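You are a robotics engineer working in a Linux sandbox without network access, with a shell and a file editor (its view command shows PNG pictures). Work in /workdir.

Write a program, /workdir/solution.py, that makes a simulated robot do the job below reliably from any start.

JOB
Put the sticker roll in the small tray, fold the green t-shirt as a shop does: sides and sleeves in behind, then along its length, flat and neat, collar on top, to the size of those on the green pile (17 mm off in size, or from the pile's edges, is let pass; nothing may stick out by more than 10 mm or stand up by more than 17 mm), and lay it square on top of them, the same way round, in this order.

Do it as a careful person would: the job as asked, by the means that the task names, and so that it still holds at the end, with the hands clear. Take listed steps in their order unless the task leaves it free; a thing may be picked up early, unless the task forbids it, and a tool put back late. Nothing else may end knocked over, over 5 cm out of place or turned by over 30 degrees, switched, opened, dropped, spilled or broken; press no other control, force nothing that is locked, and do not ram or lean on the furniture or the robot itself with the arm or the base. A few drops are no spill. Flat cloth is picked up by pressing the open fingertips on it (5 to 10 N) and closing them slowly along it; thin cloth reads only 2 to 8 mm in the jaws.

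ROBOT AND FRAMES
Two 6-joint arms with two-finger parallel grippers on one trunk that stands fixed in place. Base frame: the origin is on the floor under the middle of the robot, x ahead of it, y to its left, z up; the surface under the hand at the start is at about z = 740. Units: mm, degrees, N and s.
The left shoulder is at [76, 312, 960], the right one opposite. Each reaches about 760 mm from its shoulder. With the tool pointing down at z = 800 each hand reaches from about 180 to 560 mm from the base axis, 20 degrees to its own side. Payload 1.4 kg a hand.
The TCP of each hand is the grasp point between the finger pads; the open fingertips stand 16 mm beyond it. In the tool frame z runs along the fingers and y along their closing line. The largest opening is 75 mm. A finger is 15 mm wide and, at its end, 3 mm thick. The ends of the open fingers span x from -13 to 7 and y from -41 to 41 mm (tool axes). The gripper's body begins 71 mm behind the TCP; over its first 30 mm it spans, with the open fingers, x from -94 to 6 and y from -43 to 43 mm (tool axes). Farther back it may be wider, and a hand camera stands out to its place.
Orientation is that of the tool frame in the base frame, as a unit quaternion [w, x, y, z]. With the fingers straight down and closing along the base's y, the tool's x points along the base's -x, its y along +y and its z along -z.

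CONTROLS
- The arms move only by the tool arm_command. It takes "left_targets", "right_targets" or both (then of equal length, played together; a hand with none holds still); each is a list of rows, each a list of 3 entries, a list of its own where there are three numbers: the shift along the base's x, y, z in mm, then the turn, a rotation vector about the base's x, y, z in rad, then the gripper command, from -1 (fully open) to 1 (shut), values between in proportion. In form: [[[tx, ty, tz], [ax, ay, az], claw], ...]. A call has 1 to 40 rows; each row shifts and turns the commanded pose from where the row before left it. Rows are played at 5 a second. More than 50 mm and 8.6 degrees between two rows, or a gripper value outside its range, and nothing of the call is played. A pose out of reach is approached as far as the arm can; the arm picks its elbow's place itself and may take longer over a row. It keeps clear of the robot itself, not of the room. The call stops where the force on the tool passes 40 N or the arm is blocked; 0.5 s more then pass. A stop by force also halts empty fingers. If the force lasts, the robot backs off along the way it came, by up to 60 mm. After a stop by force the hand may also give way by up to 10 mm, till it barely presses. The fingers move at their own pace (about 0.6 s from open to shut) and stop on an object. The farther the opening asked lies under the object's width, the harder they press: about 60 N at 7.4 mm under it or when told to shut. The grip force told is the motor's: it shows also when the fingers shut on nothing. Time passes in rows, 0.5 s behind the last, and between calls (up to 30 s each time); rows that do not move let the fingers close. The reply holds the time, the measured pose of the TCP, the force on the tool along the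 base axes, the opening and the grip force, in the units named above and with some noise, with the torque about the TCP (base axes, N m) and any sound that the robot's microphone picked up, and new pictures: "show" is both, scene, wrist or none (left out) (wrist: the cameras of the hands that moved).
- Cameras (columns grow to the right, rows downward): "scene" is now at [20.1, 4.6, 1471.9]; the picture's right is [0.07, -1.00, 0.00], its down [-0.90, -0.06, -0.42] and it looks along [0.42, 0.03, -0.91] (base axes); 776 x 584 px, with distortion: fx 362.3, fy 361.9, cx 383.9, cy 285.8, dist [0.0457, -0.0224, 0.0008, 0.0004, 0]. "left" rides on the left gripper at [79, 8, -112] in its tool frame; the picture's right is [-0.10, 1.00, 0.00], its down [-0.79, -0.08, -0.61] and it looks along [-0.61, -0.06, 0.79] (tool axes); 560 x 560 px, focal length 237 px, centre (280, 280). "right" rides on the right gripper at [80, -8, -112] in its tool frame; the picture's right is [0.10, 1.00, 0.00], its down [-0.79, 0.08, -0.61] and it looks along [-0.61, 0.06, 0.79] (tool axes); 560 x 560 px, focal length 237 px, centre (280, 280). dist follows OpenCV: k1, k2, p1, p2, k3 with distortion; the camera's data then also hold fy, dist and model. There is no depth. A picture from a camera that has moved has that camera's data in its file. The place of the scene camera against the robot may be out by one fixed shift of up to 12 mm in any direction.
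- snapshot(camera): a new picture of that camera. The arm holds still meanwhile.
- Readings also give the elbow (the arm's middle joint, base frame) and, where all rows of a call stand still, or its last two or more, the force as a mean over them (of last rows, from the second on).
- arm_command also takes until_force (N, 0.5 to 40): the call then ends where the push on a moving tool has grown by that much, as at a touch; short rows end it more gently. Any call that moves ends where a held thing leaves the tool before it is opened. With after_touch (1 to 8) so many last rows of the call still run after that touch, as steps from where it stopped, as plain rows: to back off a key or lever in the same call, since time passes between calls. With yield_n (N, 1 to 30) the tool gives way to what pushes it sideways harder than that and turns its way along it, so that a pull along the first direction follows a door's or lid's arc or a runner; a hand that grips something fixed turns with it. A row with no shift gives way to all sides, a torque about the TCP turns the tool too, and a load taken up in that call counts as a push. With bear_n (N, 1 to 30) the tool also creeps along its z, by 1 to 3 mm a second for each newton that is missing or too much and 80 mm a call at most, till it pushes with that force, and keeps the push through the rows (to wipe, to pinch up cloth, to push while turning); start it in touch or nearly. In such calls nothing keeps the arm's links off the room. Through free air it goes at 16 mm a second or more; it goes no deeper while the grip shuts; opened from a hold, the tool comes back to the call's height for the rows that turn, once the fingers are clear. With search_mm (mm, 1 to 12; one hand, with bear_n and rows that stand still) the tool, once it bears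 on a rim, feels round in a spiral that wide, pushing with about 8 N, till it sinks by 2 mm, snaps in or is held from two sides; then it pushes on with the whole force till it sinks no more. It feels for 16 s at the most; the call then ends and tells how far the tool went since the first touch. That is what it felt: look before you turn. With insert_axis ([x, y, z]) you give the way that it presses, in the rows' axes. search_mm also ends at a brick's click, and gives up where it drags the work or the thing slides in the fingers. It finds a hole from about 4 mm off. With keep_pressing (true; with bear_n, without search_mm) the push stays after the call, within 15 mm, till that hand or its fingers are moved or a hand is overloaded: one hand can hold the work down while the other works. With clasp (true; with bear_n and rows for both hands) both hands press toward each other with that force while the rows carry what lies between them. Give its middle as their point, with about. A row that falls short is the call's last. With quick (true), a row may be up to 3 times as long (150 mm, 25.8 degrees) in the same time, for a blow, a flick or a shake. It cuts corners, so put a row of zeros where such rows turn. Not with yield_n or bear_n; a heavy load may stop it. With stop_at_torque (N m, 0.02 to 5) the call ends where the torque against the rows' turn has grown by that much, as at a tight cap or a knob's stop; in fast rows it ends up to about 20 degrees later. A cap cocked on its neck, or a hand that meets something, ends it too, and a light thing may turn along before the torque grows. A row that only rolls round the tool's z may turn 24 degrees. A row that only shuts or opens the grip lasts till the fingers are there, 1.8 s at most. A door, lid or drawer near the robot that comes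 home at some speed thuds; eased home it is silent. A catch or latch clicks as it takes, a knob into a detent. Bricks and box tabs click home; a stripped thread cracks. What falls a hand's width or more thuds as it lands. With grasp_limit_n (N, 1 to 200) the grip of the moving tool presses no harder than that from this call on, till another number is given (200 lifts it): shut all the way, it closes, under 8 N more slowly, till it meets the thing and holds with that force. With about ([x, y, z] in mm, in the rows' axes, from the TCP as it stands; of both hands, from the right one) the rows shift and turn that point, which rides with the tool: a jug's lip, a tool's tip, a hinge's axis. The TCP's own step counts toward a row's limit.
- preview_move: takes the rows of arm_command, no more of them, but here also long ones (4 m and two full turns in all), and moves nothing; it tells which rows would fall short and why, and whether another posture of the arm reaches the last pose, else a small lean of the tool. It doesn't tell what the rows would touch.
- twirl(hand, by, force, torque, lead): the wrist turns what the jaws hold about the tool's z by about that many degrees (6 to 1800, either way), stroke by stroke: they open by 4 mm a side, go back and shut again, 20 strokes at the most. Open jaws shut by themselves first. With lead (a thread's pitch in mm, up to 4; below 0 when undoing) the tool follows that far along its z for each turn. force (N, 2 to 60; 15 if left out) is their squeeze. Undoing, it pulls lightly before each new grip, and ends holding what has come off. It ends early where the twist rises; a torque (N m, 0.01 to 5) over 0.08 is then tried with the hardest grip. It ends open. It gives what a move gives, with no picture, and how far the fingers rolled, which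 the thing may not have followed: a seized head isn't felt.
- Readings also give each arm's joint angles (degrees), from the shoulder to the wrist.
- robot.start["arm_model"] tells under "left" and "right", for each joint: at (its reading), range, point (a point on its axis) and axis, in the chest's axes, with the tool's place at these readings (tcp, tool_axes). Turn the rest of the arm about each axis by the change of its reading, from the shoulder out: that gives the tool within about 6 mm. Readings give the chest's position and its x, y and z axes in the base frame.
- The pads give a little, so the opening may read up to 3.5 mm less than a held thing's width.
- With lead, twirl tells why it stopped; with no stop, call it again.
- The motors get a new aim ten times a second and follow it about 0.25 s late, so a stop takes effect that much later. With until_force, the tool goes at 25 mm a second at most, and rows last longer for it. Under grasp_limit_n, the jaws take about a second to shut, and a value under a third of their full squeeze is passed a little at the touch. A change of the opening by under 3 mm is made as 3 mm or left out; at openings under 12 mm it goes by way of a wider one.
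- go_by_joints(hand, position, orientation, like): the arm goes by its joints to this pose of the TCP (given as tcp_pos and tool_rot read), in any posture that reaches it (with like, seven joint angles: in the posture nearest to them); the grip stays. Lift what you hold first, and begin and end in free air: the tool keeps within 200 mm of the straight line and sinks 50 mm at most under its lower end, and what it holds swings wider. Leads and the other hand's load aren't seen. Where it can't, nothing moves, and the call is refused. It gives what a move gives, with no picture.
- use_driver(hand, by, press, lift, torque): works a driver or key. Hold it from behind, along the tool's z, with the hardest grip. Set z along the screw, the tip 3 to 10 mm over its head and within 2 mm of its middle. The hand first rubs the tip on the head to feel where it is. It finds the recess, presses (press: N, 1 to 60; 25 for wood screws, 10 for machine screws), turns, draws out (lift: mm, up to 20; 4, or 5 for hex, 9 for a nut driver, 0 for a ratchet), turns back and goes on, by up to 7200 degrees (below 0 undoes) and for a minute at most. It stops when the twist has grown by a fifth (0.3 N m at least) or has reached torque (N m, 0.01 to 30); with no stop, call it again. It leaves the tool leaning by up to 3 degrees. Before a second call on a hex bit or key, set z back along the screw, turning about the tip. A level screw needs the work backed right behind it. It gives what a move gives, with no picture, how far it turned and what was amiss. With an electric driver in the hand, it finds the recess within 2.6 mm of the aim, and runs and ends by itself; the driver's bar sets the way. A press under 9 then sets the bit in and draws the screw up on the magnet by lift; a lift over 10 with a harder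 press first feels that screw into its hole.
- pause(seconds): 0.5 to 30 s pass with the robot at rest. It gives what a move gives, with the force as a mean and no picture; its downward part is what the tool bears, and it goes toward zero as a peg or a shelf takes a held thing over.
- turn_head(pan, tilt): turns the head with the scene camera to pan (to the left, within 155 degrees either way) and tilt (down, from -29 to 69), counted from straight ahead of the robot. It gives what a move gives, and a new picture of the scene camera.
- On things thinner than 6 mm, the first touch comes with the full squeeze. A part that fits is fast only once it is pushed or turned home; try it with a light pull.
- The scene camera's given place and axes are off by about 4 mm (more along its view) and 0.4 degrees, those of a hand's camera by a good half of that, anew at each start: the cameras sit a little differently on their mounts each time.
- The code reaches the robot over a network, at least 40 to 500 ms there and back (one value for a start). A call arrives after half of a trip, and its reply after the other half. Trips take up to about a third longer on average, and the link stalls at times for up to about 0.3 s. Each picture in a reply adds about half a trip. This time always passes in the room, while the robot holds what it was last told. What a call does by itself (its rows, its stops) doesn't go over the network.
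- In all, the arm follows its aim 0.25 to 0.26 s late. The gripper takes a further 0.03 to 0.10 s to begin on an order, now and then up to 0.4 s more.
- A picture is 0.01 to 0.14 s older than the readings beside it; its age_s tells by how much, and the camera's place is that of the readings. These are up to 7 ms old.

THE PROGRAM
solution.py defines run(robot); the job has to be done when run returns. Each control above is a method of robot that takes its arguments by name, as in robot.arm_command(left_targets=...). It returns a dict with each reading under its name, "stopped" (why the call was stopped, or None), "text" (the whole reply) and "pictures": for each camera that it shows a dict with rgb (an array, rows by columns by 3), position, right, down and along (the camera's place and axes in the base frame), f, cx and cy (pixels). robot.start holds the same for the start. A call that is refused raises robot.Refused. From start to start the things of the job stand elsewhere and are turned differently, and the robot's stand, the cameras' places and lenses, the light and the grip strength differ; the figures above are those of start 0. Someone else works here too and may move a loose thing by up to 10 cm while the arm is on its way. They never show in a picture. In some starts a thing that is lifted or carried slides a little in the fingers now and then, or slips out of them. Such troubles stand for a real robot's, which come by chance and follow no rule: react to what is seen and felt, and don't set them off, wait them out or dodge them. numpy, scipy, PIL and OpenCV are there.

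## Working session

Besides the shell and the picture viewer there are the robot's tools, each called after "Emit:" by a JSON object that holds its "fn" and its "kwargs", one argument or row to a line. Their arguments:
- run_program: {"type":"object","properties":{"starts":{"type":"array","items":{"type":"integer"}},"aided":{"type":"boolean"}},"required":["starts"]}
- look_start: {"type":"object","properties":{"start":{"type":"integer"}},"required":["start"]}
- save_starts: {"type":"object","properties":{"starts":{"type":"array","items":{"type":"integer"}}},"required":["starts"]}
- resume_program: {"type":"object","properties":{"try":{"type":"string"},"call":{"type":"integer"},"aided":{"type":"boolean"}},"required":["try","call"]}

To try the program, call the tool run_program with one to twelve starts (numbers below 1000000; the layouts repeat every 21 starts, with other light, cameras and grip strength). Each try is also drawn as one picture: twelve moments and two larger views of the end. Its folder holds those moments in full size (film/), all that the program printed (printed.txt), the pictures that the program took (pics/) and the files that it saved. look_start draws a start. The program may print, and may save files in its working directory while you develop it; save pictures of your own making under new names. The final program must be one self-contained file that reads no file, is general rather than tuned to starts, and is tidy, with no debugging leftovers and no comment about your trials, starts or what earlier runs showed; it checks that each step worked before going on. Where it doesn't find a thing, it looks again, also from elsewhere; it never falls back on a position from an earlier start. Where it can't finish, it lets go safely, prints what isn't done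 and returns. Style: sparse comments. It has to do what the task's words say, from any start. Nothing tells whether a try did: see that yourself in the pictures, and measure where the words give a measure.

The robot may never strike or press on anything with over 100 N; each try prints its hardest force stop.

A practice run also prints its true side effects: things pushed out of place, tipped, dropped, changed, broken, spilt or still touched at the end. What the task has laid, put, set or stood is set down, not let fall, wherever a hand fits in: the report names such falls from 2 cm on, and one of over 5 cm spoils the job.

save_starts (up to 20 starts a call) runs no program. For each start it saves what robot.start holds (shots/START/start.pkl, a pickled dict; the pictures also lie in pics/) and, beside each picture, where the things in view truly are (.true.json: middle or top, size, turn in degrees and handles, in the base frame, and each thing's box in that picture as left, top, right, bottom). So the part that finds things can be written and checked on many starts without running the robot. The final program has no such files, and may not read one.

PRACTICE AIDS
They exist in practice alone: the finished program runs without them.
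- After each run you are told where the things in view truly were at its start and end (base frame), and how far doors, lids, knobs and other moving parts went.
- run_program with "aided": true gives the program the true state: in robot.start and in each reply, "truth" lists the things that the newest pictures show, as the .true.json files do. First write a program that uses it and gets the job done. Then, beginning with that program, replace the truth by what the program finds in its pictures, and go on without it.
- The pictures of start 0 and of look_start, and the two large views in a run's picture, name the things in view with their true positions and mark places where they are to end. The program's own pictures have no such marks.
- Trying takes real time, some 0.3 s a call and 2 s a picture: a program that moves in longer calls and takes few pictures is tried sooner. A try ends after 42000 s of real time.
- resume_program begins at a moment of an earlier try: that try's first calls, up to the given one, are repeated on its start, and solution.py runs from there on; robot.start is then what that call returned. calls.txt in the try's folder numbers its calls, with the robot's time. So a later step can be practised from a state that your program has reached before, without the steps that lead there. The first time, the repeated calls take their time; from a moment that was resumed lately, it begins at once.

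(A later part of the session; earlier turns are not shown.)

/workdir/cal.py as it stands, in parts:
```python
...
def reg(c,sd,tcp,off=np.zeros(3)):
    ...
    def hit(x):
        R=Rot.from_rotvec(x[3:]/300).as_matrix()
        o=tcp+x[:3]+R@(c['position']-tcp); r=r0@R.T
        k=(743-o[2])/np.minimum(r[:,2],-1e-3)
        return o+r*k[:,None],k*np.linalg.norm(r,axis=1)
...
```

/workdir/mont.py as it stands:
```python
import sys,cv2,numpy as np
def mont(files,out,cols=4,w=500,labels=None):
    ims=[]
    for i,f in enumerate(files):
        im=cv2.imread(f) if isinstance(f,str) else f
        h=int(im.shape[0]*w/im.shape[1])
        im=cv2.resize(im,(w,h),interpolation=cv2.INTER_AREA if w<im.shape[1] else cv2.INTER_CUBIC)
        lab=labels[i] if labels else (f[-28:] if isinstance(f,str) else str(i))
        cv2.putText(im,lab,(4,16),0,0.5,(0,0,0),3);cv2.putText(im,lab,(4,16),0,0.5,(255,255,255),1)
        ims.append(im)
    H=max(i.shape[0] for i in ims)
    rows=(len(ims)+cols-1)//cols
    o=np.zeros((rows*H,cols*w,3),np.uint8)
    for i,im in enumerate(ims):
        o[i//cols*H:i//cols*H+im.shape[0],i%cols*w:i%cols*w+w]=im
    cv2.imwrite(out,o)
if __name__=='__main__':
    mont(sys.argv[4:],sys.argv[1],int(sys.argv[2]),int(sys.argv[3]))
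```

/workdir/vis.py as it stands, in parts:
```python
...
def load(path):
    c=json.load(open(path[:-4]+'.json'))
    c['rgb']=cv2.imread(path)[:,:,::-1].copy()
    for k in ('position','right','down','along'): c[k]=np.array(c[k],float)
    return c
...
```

```bash
cd /workdir; mkdir -p src; cat > src/a_geo.py <<'E'
import cv2
import numpy as np
from scipy import ndimage as ndi
from scipy.optimize import least_squares
from scipy.spatial.transform import Rotation

SIDES = ('left', 'right')
UP = np.array([0.0, 0.0, 1.0])
TABLE = 740.0
CLOTH = TABLE + 3
TIP = 16.0
SHOULDER = {'left': np.array([60.0, 300.0, 960.0]), 'right': np.array([60.0, -300.0, 960.0])}


class Failed(Exception):
    pass


# ---------------------------------------------------------------- geometry

def vec(*a):
    return np.array(a, float)


def unit(v):
    return np.asarray(v, float) / np.linalg.norm(v)


def at(p, z):
    return vec(p[0], p[1], z)


def way(deg):
    return vec(np.cos(np.radians(deg)), np.sin(np.radians(deg)), 0)


def heading(v):
    return float(np.degrees(np.arctan2(v[1], v[0])))


def wrap(deg, period=360.0):
    return (deg + period / 2) % period - period / 2


def spin(rotvec):
    return Rotation.from_rotvec(rotvec).as_matrix()


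def tool(towards, pitch=0.0, roll=0.0):
    """Fingers down, camera side at heading `towards`. Pitch leans the wrist to the camera side,
    roll tips the hand about that heading."""
    x = way(towards)
    down = np.stack([x, np.cross(-UP, x), -UP], 1)
    return spin(x * np.radians(roll)) @ down @ spin([0, -np.radians(pitch), 0])


def margin(side, tip, R):
    """Room left to the arm's limits (about in degrees) with the fingertips at tip; below 0 is out of reach."""
    z = R[:, 2]
    w = tip - 44 * R[:, 0] - (166.3 + TIP) * z - SHOULDER[side]
    e = unit([w[0], w[1], 0])
    pitch = np.arctan2(z @ e, -z[2])
    yaw = np.degrees(np.arcsin(np.clip(z @ np.cross(UP, e), -1, 1)))
    x0 = -(e * np.cos(pitch) + UP * np.sin(pitch))
    roll = np.degrees(np.arctan2(np.cross(x0, R[:, 0]) @ z, x0 @ R[:, 0]))
    k = w - 74 * (e * np.sin(pitch) - UP * np.cos(pitch))
    r, h = k @ e - 20, k[2]
    span = np.hypot(r, h)
    bend = np.arccos(np.clip((span ** 2 - 264.0 ** 2 - 252.2 ** 2) / (2 * 264.0 * 252.2), -1, 1))
    shoulder = np.degrees(np.arctan2(r, h) - np.arctan2(252.2 * np.sin(bend), 264.0 + 252.2 * np.cos(bend)))
    elbow = np.degrees(bend) + 13.8
    wrist = 180 - np.degrees(pitch) - shoulder - elbow
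    return min((510 - span) / 2, 172 - elbow, 88 - abs(wrist), 85 - abs(yaw), 118 - abs(roll), 85 - abs(heading(e)))


def project(cam, P):
    d = np.asarray(P, np.float32) - np.float32(cam['position'])
    z = d @ np.float32(cam['along'])
    z = np.maximum(z, 1.0)
    x, y = d @ np.float32(cam['right']) / z, d @ np.float32(cam['down']) / z
    if cam.get('dist') is not None:
        k1, k2, p1, p2, k3 = map(float, cam['dist'])
        r = np.minimum(x * x + y * y, 2.5)
        s = 1 + r * (k1 + r * (k2 + r * k3))
        x, y = x * s + 2 * p1 * x * y + p2 * (r + 2 * x * x), y * s + p1 * (r + 2 * y * y) + 2 * p2 * x * y
    return np.stack([cam['f'] * x + cam['cx'], cam.get('fy', cam['f']) * y + cam['cy']], -1).astype(np.float32)


def rays(cam, uv):
    uv = np.asarray(uv, float).reshape(-1, 1, 2)
    K = np.array([[cam['f'], 0, cam['cx']], [0, cam.get('fy', cam['f']), cam['cy']], [0, 0, 1]], float)
    dist = np.zeros(5) if cam.get('dist') is None else np.asarray(cam['dist'], float)
    xy = cv2.undistortPoints(uv, K, dist).reshape(-1, 2)
    return xy[:, :1] * cam['right'] + xy[:, 1:] * cam['down'] + cam['along']


def onto(origin, directions, z):
    return origin + directions * ((z - origin[2]) / np.minimum(directions[:, 2], -1e-3))[:, None]

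E
cat > src/b_see.py <<'E'

# ---------------------------------------------------------------- seeing

GRID = vec(120, -760)
GRID_SHAPE = (760, 1420)


def top_view(cam, z):
    """The picture as it falls on the level plane at z, 1 mm a pixel; rows are x, columns y."""
    P = np.empty(GRID_SHAPE + (3,), np.float32)
    P[..., 0] = GRID[0] + np.arange(GRID_SHAPE[0])[:, None]
    P[..., 1] = GRID[1] + np.arange(GRID_SHAPE[1])
    P[..., 2] = z
    uv = project(cam, P)
    return cv2.remap(np.ascontiguousarray(cam['rgb']), uv[..., 0], uv[..., 1], cv2.INTER_CUBIC)


def disc(r):
    return cv2.getStructuringElement(cv2.MORPH_ELLIPSE, (2 * r + 1, 2 * r + 1))


def grow(mask, r):
    op = cv2.dilate if r > 0 else cv2.erode
    return op(mask.astype(np.uint8), disc(abs(r))).astype(bool)


def opened(mask, r):
    return grow(grow(mask, -r), r)


def filled(mask):
    out = np.zeros(mask.shape, np.uint8)
    cv2.drawContours(out, cv2.findContours(mask.astype(np.uint8), cv2.RETR_EXTERNAL, cv2.CHAIN_APPROX_NONE)[0], -1, 1, -1)
    return out.astype(bool)


def blobs(mask, least):
    n, labels, stats, _ = cv2.connectedComponentsWithStats(mask.astype(np.uint8), connectivity=4)
    order = sorted(range(1, n), key=lambda i: -stats[i, cv2.CC_STAT_AREA])
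    return [labels == i for i in order if stats[i, cv2.CC_STAT_AREA] >= least]


def points(mask):
    return np.argwhere(mask) + GRID


def outline(mask):
    return points(mask & ~grow(mask, -1))


class Colours:
    def __init__(self, rgb, blur=0.7):
        r, g, b = cv2.split(cv2.GaussianBlur(rgb.astype(np.float32), (0, 0), blur))
        self.light = (r + g + b) / 3
        self.hue = (g - r) / (g + r + 20)
        self.green = (self.hue > 0.09) & (g > 1.04 * b)
        self.wood = (self.hue < -0.075) & (r > 1.25 * b) & (g < 0.84 * r)
        self.yellow = (g > 0.74 * r) & (r > 0.85 * g) & (g - b > 0.2 * g + 12) & (g > 70)
        self.blue = (b > 1.45 * r + 5) & (b > 1.15 * g)

    def cloth(self):
        """Green cloth, its edge taken half way between its colour and the table's."""
        core = opened(self.green, 2)
        if core.sum() < 200:
            return core
        around = grow(core, 12) & self.wood
        outside = np.median(self.hue[around]) if around.any() else -0.15
        return grow(core, 3) & (self.hue > (np.median(self.hue[core]) + outside) / 2) & (core | grow(self.wood, 6))


class Layout:
    """The green things on the table, from a picture of the scene camera."""

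    def __init__(self, cam, z=CLOTH):
        self.cam = cam
        self.z = z
        self.rgb = top_view(cam, z)
        self.colours = Colours(self.rgb, 1.0)
        green = filled(self.colours.cloth())
        near_wood = grow(opened(self.colours.wood, 3), 8)
        self.parts = []
        for core in blobs(opened(green, 8), 12000):
            part = green & grow(core, 14)
            if (near_wood & part & ~grow(part, -1)).sum() > 250:
                self.parts.append(part)

    def nearest(self, p):
        if not self.parts:
            raise Failed('no green cloth is in view')
        return min(self.parts, key=lambda m: np.linalg.norm(points(m)[::20].mean(0) - p[:2]))

    def emblem(self, part):
        """Middle of the yellow spot on the chest, if it shows."""
        found = blobs(opened(self.colours.yellow & grow(part, -10), 4), 300)
        return points(found[0]).mean(0) if found else None


def distance_field(mask):
    m = mask.astype(np.uint8)
    d = cv2.distanceTransform(1 - m, cv2.DIST_L2, 5) - cv2.distanceTransform(m, cv2.DIST_L2, 5)
    return cv2.GaussianBlur(d - 0.5 * np.sign(d), (0, 0), 1.5)


def sample(field, P):
    return ndi.map_coordinates(field, (P[:, :2] - GRID).T, order=1, mode='nearest')


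def cloth_edge(cam):
    """Pixels where green cloth borders on the table."""
    c = Colours(cam['rgb'])
    cloth = c.cloth()
    edge = cloth & ~grow(cloth, -1) & grow(opened(c.wood, 2), 4)
    edge[:3], edge[-3:], edge[:, :3], edge[:, -3:] = False, False, False, False
    v, u = np.nonzero(edge)
    gv, gu = np.gradient(cv2.GaussianBlur(cloth.astype(np.float32), (0, 0), 1.5))
    n = np.stack([gu[v, u], gv[v, u]], 1)
    return np.stack([u, v], 1) - 0.5 * n / (np.linalg.norm(n, axis=1, keepdims=True) + 1e-9)


def register(cam, pivot, field, z, guess, spread=(15.0, 4.0)):
    """Shift of pivot and turn about it that lay the hand camera's cloth edges on the known outline."""
    uv = cloth_edge(cam)
    if len(uv) < 100:
        return None
    view = rays(cam, uv[::max(1, len(uv) // 900)])
    scale = np.repeat([spread[0], np.radians(spread[1])], 3)

    def misfit(x):
        R = spin(x[3:])
        eye = pivot + x[:3] + R @ (cam['position'] - pivot)
        P = onto(eye, view @ R.T, z)
        far = np.linalg.norm(P - eye, axis=1)
        return sample(field, P) / np.maximum(1, (far / 220) ** 2), far

    x = np.array(guess, float)
    for gate in (28, 12, 5):
        d, far = misfit(x)
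        use = (np.abs(d) < gate) & (far < 520)
        if use.sum() < 80:
            return None
        x = least_squares(lambda x: np.r_[misfit(x)[0][use], 2.5 * (x - guess) / scale], x, x_scale=scale,
                          loss='soft_l1', f_scale=gate / 6, max_nfev=25).x
    d, far = misfit(x)
    close = (np.abs(d) < 12) & (far < 520)
    dbg('register', x[:3].round(1), np.degrees(x[3:]).round(1), 'n', close.sum(), 'good %.2f' % np.mean(np.abs(d[close]) < 2.5))
    if np.mean(np.abs(d[close]) < 2.5) < 0.6 or np.linalg.norm(x[:3]) > 40 or np.linalg.norm(x[3:]) > 0.17:
        return None
    return x


def fit_line(s, t):
    """t = a + b s, without heed to strays."""
    keep = np.ones(len(s), bool)
    for _ in range(4):
        b, a = np.polyfit(s[keep], t[keep], 1)
        err = np.abs(t - a - b * s)
        keep = err < max(1.5, 2.5 * np.median(err))
    return a, b


class Shirt:
    """Frame on the lying shirt: s runs from the hem to the collar, t across, away from the robot."""

    def __init__(self, layout, part, along=None):
        self.mask = part
        self.field = distance_field(part)
        self.z = layout.z
        edge = outline(part)
        self.spot = layout.emblem(part)
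        if self.spot is None:
            raise Failed("the shirt's print does not show")
        middle = points(part)[::10].mean(0)
        angle = heading(self.spot - middle) if along is None else heading(along)
        # The hem and the sides of the lower body give the direction.
        lower = edge[(edge - middle) @ way(angle)[:2] < 20]
        tries = angle + np.arange(-25, 25, 0.5)
        angle = max(tries, key=lambda a: sum((np.bincount(((lower @ way(a + k)[:2] + 2000) / 3).astype(int)) ** 2).sum()
                                             for k in (0, 90)))
        for _ in range(2):
            self.u = way(angle)
            self.v = way(angle + 90) * np.sign(way(angle + 90)[0])
            s, t = (edge - middle) @ self.u[:2], (edge - middle) @ self.v[:2]
            start, self.length = np.percentile(s, 2), s.max()
            body = (s > start + 15) & (s < start + 0.5 * (self.length - start))
            mid = (t[body].min() + t[body].max()) / 2
            lines = [fit_line(s[body & half], t[body & half]) for half in (t < mid, t > mid)]
            angle += np.degrees(np.mean([b for _, b in lines])) * np.cross(self.u, self.v)[2]
        hem = np.median(s[(s < start + 15) & (np.abs(t - mid) < 70)])
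        centre = np.mean([a + b * hem for a, b in lines])
        self.origin = at(middle, 0) + self.u * hem + self.v * centre
        self.length -= hem
        self.s, self.t = s - hem, t - centre
        self.half = (lines[1][0] - lines[0][0] + (lines[1][1] - lines[0][1]) * (hem + 100)) / 2

    def point(self, s, t, z=CLOTH):
        return at(self.origin + self.u * s + self.v * t, z)

    def local(self, p):
        d = at(p, 0) - self.origin
        return d @ self.u, d @ self.v

    def edge_at(self, s, sign, reach=12):
        """t of the near (sign -1) or far (+1) edge at s."""
        t = self.t[np.abs(self.s - s) < reach] * sign
        return sign * np.median(t[t > t.max() - 12])

    def top_at(self, t):
        return self.s[np.abs(self.t - t) < 3].max()

E
cat > src/c_bot.py <<'E'

# ---------------------------------------------------------------- moving

def claw(mm):
    return float(np.clip(1 - mm / 37.5, -1, 1))


class Arms:
    """Moves the fingertips in the scene camera's frame, allowing for each arm's last measured error."""

    def __init__(self, robot):
        self.robot = robot
        self.now = robot.start
        self.grip = {s: 1.0 if self.now[s + '_gripper_force'] > 20 else claw(self.width(s)) for s in SIDES}
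        self.error = {s: np.zeros(6) for s in SIDES}

    def width(self, side):
        return self.now[side + '_gripper_width']

    def read(self, side):
        w, x, y, z = self.now[side + '_tool_rot']
        R = Rotation.from_quat([x, y, z, w]).as_matrix()
        return np.array(self.now[side + '_tcp_pos']) + TIP * R[:, 2], R

    def pose(self, side):
        tip, R = self.read(side)
        return tip + self.error[side][:3], spin(self.error[side][3:]) @ R

    def play(self, rows, **options):
        count = len(next(iter(rows.values())))
        show = options.pop('show', None)
        for i in range(0, count, 40):
            extra = {'show': show} if show and i + 40 >= count else {}
            self.now = self.robot.arm_command(**{s + '_targets': r[i:i + 40] for s, r in rows.items()}, **options, **extra)
            for s, r in rows.items():
                self.grip[s] = r[i:i + 40][-1][2]
            if self.now['stopped']:
                break
        dbg_state(self, rows, options)
        return not self.now['stopped']

    def go(self, paths, step=45.0, turn=8.0, rest=0, **options):
        """paths: for each hand a list of (fingertip place, orientation[, opening]), played side by side."""
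        state = {s: self.pose(s) + (self.grip[s],) for s in paths}
        rows = {s: [] for s in paths}
        for goals in zip(*paths.values()):
            legs = {}
            for s, (tip, R, *opening) in zip(paths, goals):
                tip0, R0, g0 = state[s]
                state[s] = (tip, R, claw(opening[0]) if opening else g0)
                legs[s] = (tip - TIP * R[:, 2] - tip0 + TIP * R0[:, 2], Rotation.from_matrix(R @ R0.T).as_rotvec(), g0)
            n = int(max(max(np.linalg.norm(d) / step, np.degrees(np.linalg.norm(r)) / turn) for d, r, _ in legs.values())) + 1
            for s, (d, r, g0) in legs.items():
                rows[s] += [[(d / n).tolist(), (r / n).tolist(), state[s][2]]] * n
        for s in rows:
            rows[s] += [[[0, 0, 0], [0, 0, 0], state[s][2]]] * rest
        return self.play(rows, **options)

    def fingers(self, sides, openings, **options):
        # A row that does not move at all would wait for the fingers each time.
        return self.play({s: [[[0, 0, 0.2 * (-1) ** k], [0, 0, 0], claw(mm)] for k, mm in enumerate(openings)]
                          for s in sides}, **options)

    def picture(self, camera):
        return self.robot.snapshot(camera=camera)['pictures'][camera]

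    def locate(self, side, field, z):
        """Measures the hand's true pose against a known cloth outline."""
        cam = self.now['pictures'].get(side) or self.picture(side)
        x = register(cam, self.read(side)[0], field, z, self.error[side])
        if x is not None:
            self.error[side] = x
        return x is not None

    def park(self, sides=SIDES):
        paths = {}
        for s in sides:
            tip, R = self.pose(s)
            out = 1 if s == 'left' else -1
            paths[s] = [(at(tip, max(tip[2], 850)), R), (vec(230, out * 520, 930), tool(180 + out * 10))]
        self.go(paths)

    def overview(self):
        self.park()
        return self.picture('scene')

E
cat > src/dbg.py <<'E'

import time as _time, pickle as _pickle
_T0 = _time.time()
_LOG = open('log.txt', 'w')


def dbg(*a):
    print(*a, file=_LOG, flush=True)


def dbg_state(arms, rows, options):
    r = arms.now
    arms.calls = getattr(arms, 'calls', 0) + 1
    dbg(' t%.1f w%.0f n%d' % (r['time_s'], _time.time() - _T0, len(next(iter(rows.values())))), *['%s %s F%s w%.1f' % (s[0].upper(), arms.pose(s)[0].round().astype(int).tolist(), np.round(r.get(s + '_mean force', r[s + '_contact_force'])).astype(int).tolist(), r[s + '_gripper_width']) for s in rows], r['stopped'] or '', [l[:150] for l in r['text'].split('\n') if 'short' in l or 'sound' in l or 'heard' in l] or '')


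def dbg_truth(arms, tag):
    for t in arms.now.get('truth', []):
        if t['name'] == 'green t-shirt':
            dbg('TRUTH', tag, 'top', t['top_z'], 'c', t['centre'], 'own', np.array(t['own_corners']).astype(int).tolist(), 'neck', t['neck'], 'corners', np.array(t['corners'])[:, :2].astype(int).tolist())


def dbg_pic(name, cam):
    if 'rgb' in cam:
        cv2.imwrite(name + '.png', cam['rgb'][:, :, ::-1])
        import json
        json.dump({k: np.asarray(v).tolist() for k, v in cam.items() if k != 'rgb'}, open(name + '.json', 'w'))


def dbg_pics(arms, name, cams=('left', 'right', 'scene')):
    for c in cams:
        dbg_pic(name + '_' + c, arms.now['pictures'].get(c) or arms.picture(c))

_LAYOUTS = [[449, 51], [427, -12], [405, 5], [415, 85], [439, 47], [435, 8], [444, 15], [416, 119], [455, 59], [422, -74], [417, 49], [438, -67], [437, 29], [421, 31], [487, -137], [447, 44], [419, 39], [438, 66], [412, 42], [427, 90]]


def dbg_layout(robot):
    for t in robot.start.get('truth', []):
        if t['name'] == 'green t-shirt':
            return int(np.argmin(np.linalg.norm(np.array(_LAYOUTS) - t['centre'][:2], axis=1)))
    return -1

E
cat > t1.py <<'E'
import pickle,time,json
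src=''.join(open('/workdir/src/'+f).read() for f in ('a_geo.py','b_see.py','c_bot.py'))
def dbg(*a): print(*a)
exec(src)
for run in ('0','5','7','14'):
    log=pickle.load(open(f'/workdir/runs/006_start{run}/log.pkl','rb'))
    for l in log:
        for p in l[2].values(): p['rgb']=cv2.imdecode(p['rgb'],1)
    t0=time.time()
    L=Layout(log[0][2]['scene']); t1=time.time()
    sh=Shirt(L,L.parts[0])
    tr=[t for t in log[0][1]['truth'] if t['name']=='green t-shirt'][0]
    oc=np.array(tr['own_corners']);hem=(oc[0]+oc[1])/2
    print(run,[p.sum() for p in L.parts],sh.origin.round(1),hem,round(heading(sh.u),1),round(heading(np.array(tr['neck'])-hem),1),'len %.1f half %.1f'%(sh.length,sh.half),np.round(sh.local(sh.spot),1),sh.t.max().round(),sh.top_at(98).round(),'time %.2f %.2f'%(t1-t0,time.time()-t1))
    for i in (1,5,14):
        for s in SIDES:
            if s=='left' and i>11: continue
            t0=time.time()
            register(log[i][2][s],np.array(log[i][1][s+'_tcp_pos']),sh.field,743,np.zeros(6))
    print(time.time()-t0)
E
python3 t1.py
```

```text
0 [np.int64(159061), np.int64(44329)] [447.6 289.7   0. ] [448.5 283.  742. ] -89.5 -90.1 len 447.2 half 164.7 [331.    1.9] 259.0 427.0 time 0.25 0.05
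register [ 3.3  7.6 -2.7] [-2.  -1.2  0.5] n 745 good 0.91
register [ 8.2  3.7 -0.7] [-3.1 -1.4  1.5] n 675 good 1.00
register [-1.5  8.3 -0.2] [-1.5 -2.4  0.4] n 727 good 0.94
register [ 0.7  9.7 -5.5] [-3.2 -0.5  0.8] n 809 good 0.97
register [ 0.1  0.2 -4. ] [-2.6 -1.6  2. ] n 583 good 1.00
0.07030081748962402
5 [np.int64(162002), np.int64(46180)] [406.2 235.    0. ] [401.5 237.5 742. ] -81.2 -81.9 len 452.2 half 166.1 [334.4   2.2] 261.0 431.0 time 0.23 0.05
register [ 2.4 -6.2 -1.4] [-3.5 -1.6 -0.9] n 680 good 1.00
register [ 1.4 -0.7  3.5] [-6.6 -4.2 -0.4] n 667 good 0.98
register [-0.2 -2.1  7.5] [-2.8 -4.  -1.1] n 731 good 0.94
register [12.1 -0.1 -2.5] [-4.6 -0.1  0.9] n 750 good 0.99
register [0.7 0.1 4.9] [-4.1 -2.3 -0.5] n 585 good 0.98
0.06819772720336914
7 [np.int64(158099), np.int64(43897)] [387.7 345.6   0. ] [382. 348. 742.] -81.6 -81.7 len 447.0 half 164.7 [330.2   2.1] 259.0 425.0 time 0.15 0.04
register [0.2 1.4 0. ] [-0.8 -0.9  2.6] n 675 good 1.00
register [1.9 0.7 0.4] [-8.3 -1.3 -0.8] n 643 good 0.95
register [0.6 1.1 5.7] [-0.8 -0.4  2.3] n 672 good 0.99
register [-10.3  -3.  -15.8] [-4.3  2.9  0.3] n 919 good 0.97
register [13.  -0.6 -1.6] [-5.7  2.4 -1.8] n 546 good 1.00
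0.0557098388671875
14 [np.int64(161662), np.int64(46858)] [492.1  94.9   0. ] [494.5  95.  742. ] -91.3 -91.8 len 451.2 half 166.4 [333.1   2.2] 262.0 429.0 time 0.23 0.06
register [ 0.5  2.2 -0.5] [-1.3 -0.   0.8] n 660 good 1.00
register [-1.2 -7.4  1.3] [-1.1  2.8  0.1] n 656 good 1.00
register [ 0.1 -0.   0.2] [-1.6 -0.9  0.7] n 761 good 1.00
register [ 1.1 -2.5 -1.5] [-0.8  3.2  0.5] n 908 good 0.98
register [-0.9  0.4 -1.1] [-1.6  4.6 -0.2] n 562 good 1.00
0.1011660099029541
```

```bash
cd /workdir; sed -i "s/order=1, mode='nearest')/output=float, order=1, mode='nearest')/" src/b_see.py; python3 t1.py | grep -v '^0\.[0-9]*$'
```

```text
0 [np.int64(159061), np.int64(44329)] [447.6 289.7   0. ] [448.5 283.  742. ] -89.5 -90.1 len 447.2 half 164.7 [331.    1.9] 259.0 427.0 time 0.25 0.06
register [ 6.3  8.4 -0.3] [-2.2 -0.4  0.4] n 745 good 0.91
register [ 8.3  3.5 -0.9] [-3.  -1.4  1.5] n 675 good 1.00
register [-8.9 11.   5.7] [-2.  -4.4  1. ] n 730 good 0.93
register [ 2.2 10.6 -5.1] [-3.6 -0.2  1.1] n 810 good 0.97
register [-150.2   73.1   15.3] [ -6.  -12.4  -5. ] n 482 good 0.82
5 [np.int64(162002), np.int64(46180)] [406.2 235.    0. ] [401.5 237.5 742. ] -81.2 -81.9 len 452.2 half 166.1 [334.4   2.2] 261.0 431.0 time 0.23 0.06
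register [ 3.5 -6.  -0.3] [-3.4 -1.3 -1. ] n 681 good 1.00
register [16.1 -9.4  1.6] [-3.4 -1.3  0.7] n 661 good 1.00
register [-5.5 -1.  11.4] [-2.9 -5.3 -0.7] n 732 good 0.94
register [11.2 -1.1 -4.6] [-3.6 -0.1  0.6] n 749 good 0.99
register [10.3 -4.8  1.2] [-3.8 -1.7  0.1] n 585 good 1.00
7 [np.int64(158099), np.int64(43897)] [387.7 345.6   0. ] [382. 348. 742.] -81.6 -81.7 len 447.0 half 164.7 [330.2   2.1] 259.0 425.0 time 0.20 0.06
register [3.7 2.5 3. ] [-0.9  0.   2.4] n 668 good 1.00
register [ 12.3 -10.9  -9.6] [-3.3  0.8  0.1] n 636 good 0.98
register [-2.4  1.7  7.9] [-0.8 -1.1  2.5] n 662 good 0.99
register [-10.8  -3.5 -16.1] [-4.   2.9  0.3] n 882 good 0.97
register [-75.2  49.4  31.2] [ -7.   -0.6 -11.2] n 546 good 0.77
14 [np.int64(161662), np.int64(46858)] [492.1  94.9   0. ] [494.5  95.  742. ] -91.3 -91.8 len 451.2 half 166.4 [333.1   2.2] 262.0 429.0 time 0.20 0.05
register [ 0.8  2.4 -0.6] [-1.4  0.1  0.8] n 659 good 1.00
register [  1.7 -10.2  -0.9] [-0.   3.3  0.3] n 655 good 1.00
register [ 3.9  0.1 -0.2] [-1.7  0.   0.5] n 761 good 1.00
register [ 1.1 -3.1 -2.6] [-0.3  3.2  0.5] n 908 good 0.98
register [-2.2 -1.7 -2.1] [-1.3  4.1  0.1] n 562 good 1.00
```

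```bash
cd /workdir; python3 - <<'E'
s=open('src/b_see.py').read()
a=s.index("    def misfit(x):");b=s.index("def fit_line")
s=s[:a]+'''    def ground(x):
        R = spin(x[3:])
        eye = pivot + x[:3] + R @ (cam['position'] - pivot)
        P = onto(eye, view @ R.T, z)
        return P, np.linalg.norm(P - eye, axis=1)

    x = np.array(guess, float)
    for gate in (28, 12, 5):
        P, far = ground(x)
        weight = 1 / np.maximum(1, (far / 220) ** 2)
        use = (np.abs(sample(field, P)) < gate * np.maximum(1, far / 300)) & (far < 480)
        if use.sum() < 80:
            return None
        x = least_squares(lambda x: np.r_[(sample(field, ground(x)[0]) * weight)[use], 2.5 * (x - guess) / scale], x,
                          x_scale=scale, loss='cauchy', f_scale=gate / 4, max_nfev=25).x
    P, far = ground(x)
    d = np.abs(sample(field, P))
    close = (d < 12) & (far < 480)
    good = np.mean((d * weight)[close] < 2.5) if close.sum() > 80 else 0
    dbg('  register', x[:3].round(1), np.degrees(x[3:]).round(1), 'n', close.sum(), 'good %.2f' % good)
    if good < 0.6 or np.linalg.norm(x[:3]) > 40 or np.linalg.norm(x[3:]) > 0.17:
        return None
    return x


'''+s[b:]
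open('src/b_see.py','w').write(s)
E
python3 t1.py | grep -v '^0\.[0-9]*$' | cut -c1-90
```

```text
0 [np.int64(159061), np.int64(44329)] [447.6 289.7   0. ] [448.5 283.  742. ] -89.5 -90.1 
  register [ 3.8  7.5 -2.2] [-2.  -1.1  0.5] n 646 good 1.00
  register [ 8.3  3.6 -0.9] [-3.  -1.4  1.5] n 654 good 1.00
  register [-6.5 10.1  3.9] [-1.8 -3.8  0.8] n 675 good 0.99
  register [ 2.2 10.8 -5. ] [-3.8 -0.3  1.1] n 774 good 0.99
  register [ 3.9  6.8 -1.1] [-3.5 -0.4  1. ] n 581 good 1.00
5 [np.int64(162002), np.int64(46180)] [406.2 235.    0. ] [401.5 237.5 742. ] -81.2 -81.9 
  register [ 2.  -6.3 -1.7] [-3.5 -1.7 -1. ] n 633 good 1.00
  register [16.1 -9.4  1.6] [-3.4 -1.3  0.7] n 639 good 1.00
  register [-3.2 -1.6  9.8] [-2.9 -4.7 -0.9] n 685 good 0.99
  register [11.3 -0.8 -4.4] [-3.8 -0.1  0.6] n 728 good 0.99
  register [10.4 -5.6  0.8] [-3.7 -1.7  0.2] n 585 good 1.00
7 [np.int64(158099), np.int64(43897)] [387.7 345.6   0. ] [382. 348. 742.] -81.6 -81.7 len
  register [0.8 1.8 0.6] [-0.9 -0.7  2.5] n 632 good 1.00
  register [ 12.  -10.4  -8.3] [-3.5  0.9  0.1] n 614 good 0.97
  register [-1.3  1.5  7.1] [-0.8 -0.9  2.4] n 644 good 1.00
  register [-10.6  -3.6 -14.9] [-4.1  2.7  0.3] n 852 good 0.99
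  register [ 14.1 -12.3  -7.3] [-4.3  1.3 -0.2] n 546 good 1.00
14 [np.int64(161662), np.int64(46858)] [492.1  94.9   0. ] [494.5  95.  742. ] -91.3 -91.8
  register [-0.2  3.3 -1.6] [-1.9 -0.1  0.8] n 616 good 1.00
  register [  1.6 -10.1  -0.9] [-0.   3.3  0.3] n 632 good 1.00
  register [ 4.1  0.1 -0.3] [-1.7  0.1  0.5] n 761 good 1.00
  register [ 1.1 -3.  -2.6] [-0.3  3.2  0.5] n 890 good 1.00
  register [-2.2 -2.5 -2.6] [-1.3  4.1  0.2] n 562 good 1.00
```

```bash
cd /workdir; cat > t2.py <<'E'
import pickle,time,json
from mont import mont
src=''.join(open('/workdir/src/'+f).read() for f in ('a_geo.py','b_see.py','c_bot.py'))
def dbg(*a): print(*a)
exec(src)
ims=[]
for run in ('0','5','7','14'):
    log=pickle.load(open(f'/workdir/runs/006_start{run}/log.pkl','rb'))
    cam=log[0][2]['scene'];cam['rgb']=cv2.imdecode(cam['rgb'],1)
    L=Layout(cam);sh=Shirt(L,L.parts[0])
    tr=[t for t in log[0][1]['truth'] if t['name']=='green t-shirt'][0]
    oc=np.array(tr['own_corners']);off=(sh.origin-(oc[0]+oc[1])/2)[:2]
    im=cv2.resize(top_view(cam,778)[:,:,::-1],None,fx=2,fy=2,interpolation=cv2.INTER_CUBIC)
    for t in log[0][1]['truth']:
        if t['name'].startswith('folded') and t['centre'][2]>760:
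            c=np.array(t['centre'][:2])+off;a=way(t['yaw'])[:2];b=way(t['yaw']+90)[:2]
            q=np.array([c+i*a*94.5+j*b*114.5 for i,j in((1,1),(1,-1),(-1,-1),(-1,1))])
            cv2.polylines(im,[((q-GRID)[:,::-1]*2).astype(np.int32)],True,(255,0,255),1)
    p=((c-GRID)*2).astype(int)
    ims.append(im[p[0]-320:p[0]+320,max(0,p[1]-270):p[1]+270][::-1,::-1].copy())
mont(ims,'pics/m.png',4,480)
E
python3 t2.py
```

```text
(no output)
```

View /workdir/pics/m.png

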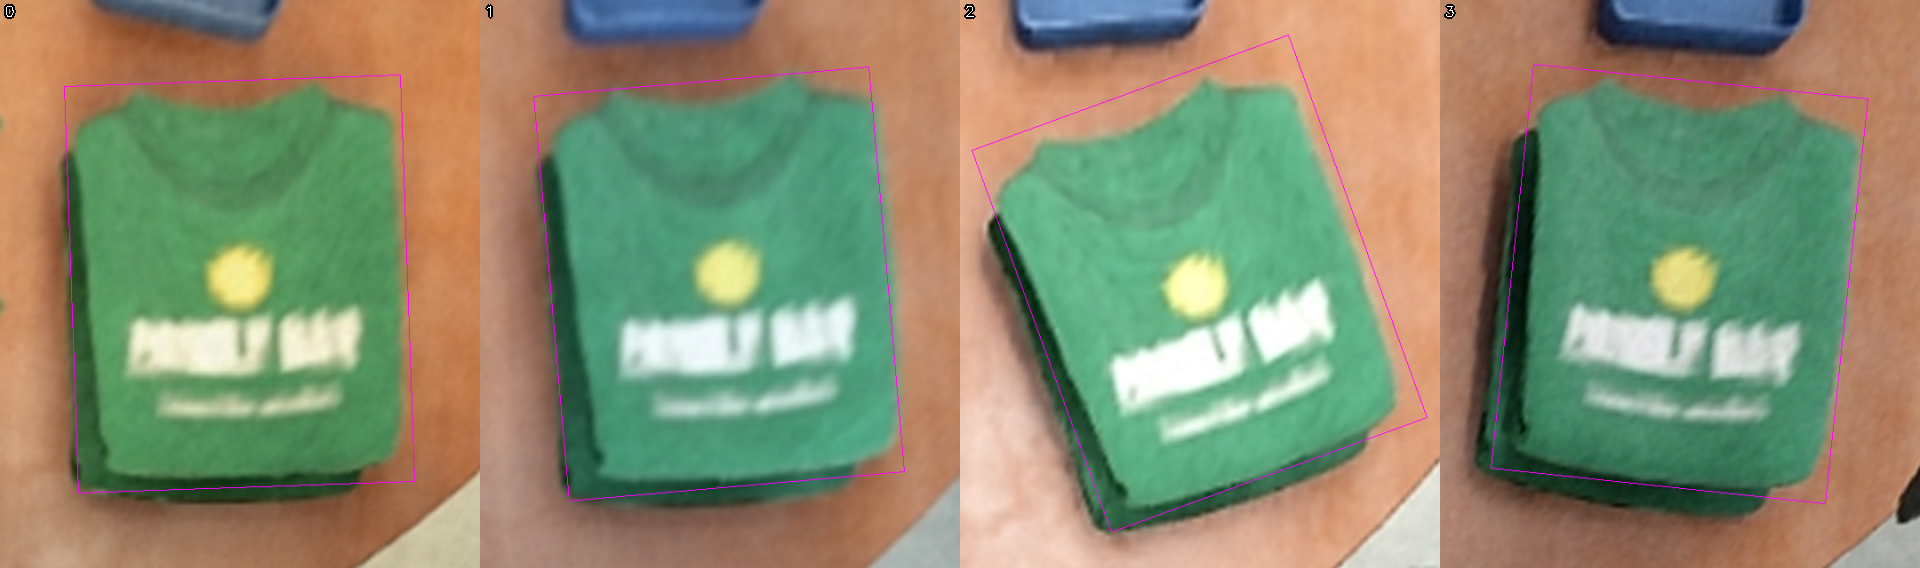

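```bash
cd /workdir; cat >> src/b_see.py <<'E'

class Stack:
    """The uppermost folded shirt of a pile: middle, direction of the collar, width and length."""

    def __init__(self, cam, near, z):
        layout = Layout(cam, z)
        part = layout.nearest(near)
        self.whole = part
        light = layout.colours.light
        bright = part & (light > 0.76 * np.median(light[part & layout.colours.green]))
        self.mask = filled(blobs(opened(bright, 5), 5000)[0])
        self.spot = layout.emblem(self.mask)
        if self.spot is None:
            raise Failed('the print on the pile does not show')
        white = points(grow(self.mask, -8) & (layout.colours.hue < 0.06) & ~grow(layout.colours.yellow, 4))
        white = white[np.linalg.norm(white - self.spot, axis=1) < 110]
        if len(white) < 300:
            raise Failed('the lettering on the pile does not show')
        edge = outline(self.mask)
        angle = heading(self.spot - white.mean(0))
        angle = max(angle + np.arange(-25, 25, 0.5), key=lambda a: sum(
            (np.bincount(((edge @ way(a + k)[:2] + 2000) / 5).astype(int)) ** 2).sum() for k in (0, 90)))
        middle = edge.mean(0)
        for _ in range(2):
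            self.u, self.v = way(angle), way(angle + 90)
            s, t = (edge - middle) @ self.u[:2], (edge - middle) @ self.v[:2]
            body = (s > s.min() + 25) & (s < s.max() - 50)
            sides = [fit_line(s[body & half], t[body & half]) for half in (t < 0, t > 0)]
            foot = (s < s.min() + 25) & (np.abs(t) < 65)
            fold = fit_line(t[foot], s[foot])
            angle += np.degrees(sides[0][1] + sides[1][1] - fold[1]) / 3
        self.width = sides[1][0] - sides[0][0]
        self.length = s.max() - fold[0]
        self.middle = at(middle, z) + self.u * (s.max() + fold[0]) / 2 + self.v * (sides[0][0] + sides[1][0]) / 2

E
cat > src/d_cloth.py <<'E'

# ---------------------------------------------------------------- cloth

P = dict(open=50, force=6, rows=6, rel_roll=30, rel_z=8, rel_open=30, sweep=0, drag=30, mid_open=75, mid_force=8,
         lay_roll=30, lay_z=18, lay_sweep=0, fold_s=222, width=184)


def best_pitch(side, towards, spots, pitches=(0, 5, 10, 15, 20, 25, 30, 35)):
    """The least lean with which the hand reaches all (place, roll) spots with room to spare."""
    def room(pitch):
        return min(margin(side, p, tool(towards, pitch, roll)) for p, roll in spots)
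    return max(pitches, key=lambda pitch: min(room(pitch), 14) - 0.1 * abs(pitch))


def reachable(side, tip, towards, pitch, roll):
    """The orientation nearest to the wanted roll that the arm can take at this place."""
    rolls = sorted(np.arange(-60, 61, 5.0), key=lambda r: abs(r - roll))
    return tool(towards, pitch, max(rolls, key=lambda r: min(margin(side, tip, tool(towards, pitch, r)), 8)))


def pinch(arms, spots, shirt, opening, force):
    """Presses the open fingertips on the cloth and gathers it. spots: (place, orientation) for each hand."""
    sides = list(spots)
    arms.go({s: [(p + 90 * UP, R, opening)] for s, (p, R) in spots.items()})
    for height in (45, 22):
        arms.go({s: [(p + height * UP, R)] for s, (p, R) in spots.items()}, step=25, rest=1, show='wrist')
        for s in sides:
            arms.locate(s, shirt.field, shirt.z)
    arms.go({s: [(p + 14 * UP, R)] for s, (p, R) in spots.items()})
    arms.fingers(sides, [opening] * 6, bear_n=force, insert_axis=[0, 0, -1], show='wrist')
    dbg_pics(arms, TAG[0] + '_press', sides)
    arms.fingers(sides, [opening] + list(np.linspace(opening, 12, P['rows'])[1:]) + [0, 0], bear_n=force, insert_axis=[0, 0, -1], show='wrist')
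    dbg_pics(arms, TAG[0] + '_pinch', sides)
    return {s: arms.pose(s)[0] for s in sides}


def fold_side(arms, shirt, sign, t_hem, t_top, first):
    """Lifts the fold line till the side hangs free and lays it down with the side underneath."""
    out = shirt.v * sign
    s_top = shirt.top_at(t_top) - 36
    places = {'left': shirt.point(30, t_hem), 'right': shirt.point(s_top, t_top)}
    towards = {'left': heading(-shirt.u), 'right': heading(shirt.u)}
    lean = {s: np.sign(np.cross(way(towards[s]), UP) @ out) for s in SIDES}
    pitch = {s: best_pitch(s, towards[s], [(places[s] + 45 * UP, 0), (places[s], 0)]) for s in SIDES}
    dbg('fold', sign, places, pitch)
    held = pinch(arms, {s: (places[s], tool(towards[s], pitch[s])) for s in SIDES}, shirt, P['open'], P['force'])
    floor = {s: held[s][2] for s in SIDES}
    apart = {'left': -2 * shirt.u, 'right': 2 * shirt.u}

    def path(*stations):
        paths = {s: [] for s in SIDES}
        for inward, height, roll in stations:
            for s in SIDES:
                tip = at(places[s] + apart[s] - out * inward, floor[s] + height)
                paths[s].append((tip, reachable(s, tip, towards[s], pitch[s], roll * lean[s])))
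        return paths

    flap = SLEEVE[0] - abs(t_top) - P['open'] / 2
    arms.go(path((8, 35, 0)), step=20)
    if min(arms.width(s) for s in SIDES) < 1.0:
        raise Failed('missed')
    high = flap + 18
    roll = P['rel_roll']
    if first:
        end = -P['drag']
        arms.go(path((high * 0.7, high * 0.9, 0), (flap + end + 10, high, roll / 2)), step=25, show='both')
    else:
        end = -4
        arms.go(path((30, 75, 0), (75, 125, 0), (120, high, 0), (flap + 10, high, roll / 2)), step=25, show='both')
    dbg_truth(arms, 'top')
    dbg_pics(arms, TAG[0] + '_top')
    arms.go(path((end + flap * 0.5, flap * 0.5 + 12, roll), (end + 15, 18 + P['rel_z'], roll)), step=20)
    arms.go(path((end, P['rel_z'], roll)), step=12, show='wrist')
    dbg_truth(arms, 'down')
    dbg_pics(arms, TAG[0] + '_down', SIDES)
    arms.fingers(SIDES, [P['rel_open']] * 2)
    if P['sweep']:
        arms.go(path((end - P['sweep'], P['rel_z'], roll)), step=12)
    arms.go(path((end - P['sweep'] - 15, 60, roll)), step=25, show='wrist')
    dbg_truth(arms, 'free')
    dbg_pics(arms, TAG[0] + '_free', SIDES)


def fold_onto_pile(arms, strip, pile):
    side = 'right'
    s_fold = strip.length - pile.length - P['fold_s'] + 222 - 14
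    t_mid = (strip.edge_at(s_fold, 1) + strip.edge_at(s_fold, -1)) / 2
    place = strip.point(s_fold, t_mid, CLOTH + 4)
    towards = heading(-strip.v)
    final = towards + wrap(heading(pile.u) - heading(strip.u))
    lean = np.sign(np.cross(way(final), UP) @ -pile.u)
    hang = strip.length - s_fold - P['mid_open'] / 2
    top = pile.middle[2] + 4
    end = pile.middle - pile.u * (pile.length / 2 + 4 - P['mid_open'] / 2)
    pitch = best_pitch(side, towards, [(place + 45 * UP, 0), (place, 0)])
    dbg('length fold', place, s_fold, pitch, 'end', end)

    def over(ahead, height, roll):
        tip = at(end + pile.u * ahead, top + height)
        return tip, reachable(side, tip, final, pitch, roll * lean)

    held = pinch(arms, {side: (place, tool(towards, pitch))}, strip, P['mid_open'], P['mid_force'])[side]
    arms.go({side: [(held + 40 * UP, tool(towards, pitch))]}, step=15, show='both')
    dbg_pics(arms, TAG[0] + '_lift', ['right', 'scene'])
    if arms.width(side) < 1:
        raise Failed('missed')
    high = top + hang + 25
    path = []
    for k in (0.5, 1.0):
        tip = at(held - unit(at(held - SHOULDER[side], 0)) * 70 * k * k, held[2] + (high - held[2]) * k)
        path.append((tip, reachable(side, tip, towards, pitch, 0)))
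    arms.go({side: path}, step=20, show='both')
    dbg_truth(arms, 'hang')
    dbg_pics(arms, TAG[0] + '_hang', ['right', 'scene'])
    arms.go({side: [over(hang + 25, hang + 25, P['lay_roll'])]}, step=25, turn=6, rest=2, show='both')
    dbg_truth(arms, 'over')
    dbg_pics(arms, TAG[0] + '_over', ['right', 'scene'])
    arms.go({side: [over(hang + 10, hang + 2, P['lay_roll']), over(hang / 2, hang / 2 + 10, P['lay_roll'])]}, step=18, show='both')
    dbg_truth(arms, 'half')
    dbg_pics(arms, TAG[0] + '_half', ['right', 'scene'])
    arms.go({side: [over(15, 15 + P['lay_z'], P['lay_roll'])]}, step=18)
    arms.go({side: [over(0, P['lay_z'], P['lay_roll'])]}, step=12, show='both')
    dbg_truth(arms, 'down')
    dbg_pics(arms, TAG[0] + '_down', ['right', 'scene'])
    arms.fingers([side], [25, 45, 45])
    if P['lay_sweep']:
        arms.go({side: [over(-P['lay_sweep'], P['lay_z'] + 10, P['lay_roll'])]}, step=12)
    arms.go({side: [over(-20 - P['lay_sweep'], 90, P['lay_roll'] / 2)]}, step=25, show='both')
    dbg_truth(arms, 'free')
    dbg_pics(arms, TAG[0] + '_free', ['right'])


TAG = ['']
SLEEVE = [0]

E
cat > src/x1.py <<'E'

def run(robot):
    k = dbg_layout(robot)
    P.update(open=(40, 50, 60)[k % 3], force=(6, 9)[k // 3 % 2], rows=(6, 10)[k // 6 % 2])
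    P.update([dict(rel_roll=30, rel_z=8, sweep=0), dict(rel_roll=0, rel_z=10, sweep=35), dict(rel_roll=30, rel_z=25, rel_open=40, sweep=0), dict(rel_roll=45, rel_z=10, sweep=20)][k % 4])
    P.update(mid_open=(75, 60)[k % 2], lay_sweep=(0, 30)[k // 2 % 2])
    dbg(k, P)
    arms = Arms(robot)
    try:
        arms.park()
        arms.now = robot.turn_head(pan=0, tilt=60)
        cam = arms.now['pictures']['scene']
        dbg_pic('map0', cam)
        layout = Layout(cam)
        shirt = Shirt(layout, layout.parts[0])
        pile = Stack(cam, points(layout.parts[1]).mean(0), 778)
        dbg('pile', pile.middle, heading(pile.u), pile.width, pile.length, [t for t in arms.now['truth'] if t['name'].startswith('folded')])
        SLEEVE[0] = shirt.t.max()
        half = P['width'] / 2 + 4
        TAG[0] = 'a'
        fold_side(arms, shirt, -1, -half, -half, True)
        cam = arms.overview()
        dbg_pic('map1', cam)
        layout = Layout(cam)
        part = layout.nearest(shirt.point(220, 0))
        one = Shirt(layout, part, shirt.u)
        far = [one.edge_at(s, 1) for s in (30, 200)]
        near = [one.edge_at(s, -1) for s in (30, 200, 380)]
        dbg('one', far, near, one.local(one.spot))
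        TAG[0] = 'b'
        fold_side(arms, one, 1, far[0] - shirt.half + half, one.local(one.spot)[1] - shirt.local(shirt.spot)[1] + half, False)
        cam = arms.overview()
        dbg_pic('map2', cam)
        layout = Layout(cam, CLOTH + 5)
        strip = Shirt(layout, layout.nearest(shirt.point(220, 0)), shirt.u)
        dbg('strip', [(round(strip.edge_at(s, -1)), round(strip.edge_at(s, 1))) for s in (30, 120, 200, 300, 380)], strip.local(strip.spot), strip.length)
        dbg_truth(arms, 'strip')
        TAG[0] = 'c'
        fold_onto_pile(arms, strip, pile)
        dbg_pic('map3', arms.overview())
        dbg_truth(arms, 'end')
    except Failed as e:
        print('failed', TAG, e)
E
cat > mk.sh <<'E'
#!/bin/bash
cd /workdir/src; cat a_geo.py dbg.py b_see.py c_bot.py d_cloth.py "$@" > /workdir/solution.py && python3 -m py_compile /workdir/solution.py
E
sed -i 's/flap = SLEEVE\[0\] - abs(t_top)/flap = SLEEVE[0] - P["width"] \/ 2 - 4/' src/d_cloth.py
./mk.sh x1.py; cat > t3.py <<'E'
import pickle,time,json
src=''.join(open('/workdir/src/'+f).read() for f in ('a_geo.py','b_see.py','c_bot.py'))
def dbg(*a): print(*a)
exec(src)
for run in ('0','5','7','14'):
    log=pickle.load(open(f'/workdir/runs/006_start{run}/log.pkl','rb'))
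    cam=log[0][2]['scene'];cam['rgb']=cv2.imdecode(cam['rgb'],1)
    L=Layout(cam);sh=Shirt(L,L.parts[0])
    tr=[t for t in log[0][1]['truth'] if t['name']=='green t-shirt'][0]
    oc=np.array(tr['own_corners']);off=(sh.origin-(oc[0]+oc[1])/2)[:2]
    p=Stack(cam,points(L.parts[1]).mean(0),778)
    t=[t for t in log[0][1]['truth'] if t['name'].startswith('folded') and t['centre'][2]>760][0]
    print((p.middle[:2]-off-t['centre'][:2]).round(1),round(heading(p.u)-90-t['yaw'],1),p.width,p.length)
E
python3 t3.py
```

```text
[ 0.9 -2.8] 0.6 173.76095536107766 215.28199793379048
[ 1.9 -8.4] -0.2 175.91293062526591 220.84712200160766
[-3.1 -1.9] 0.7 171.66100552105098 214.29733329365433
[ 1.2 -6.1] 0.3 173.9563579013717 213.606084831132
```

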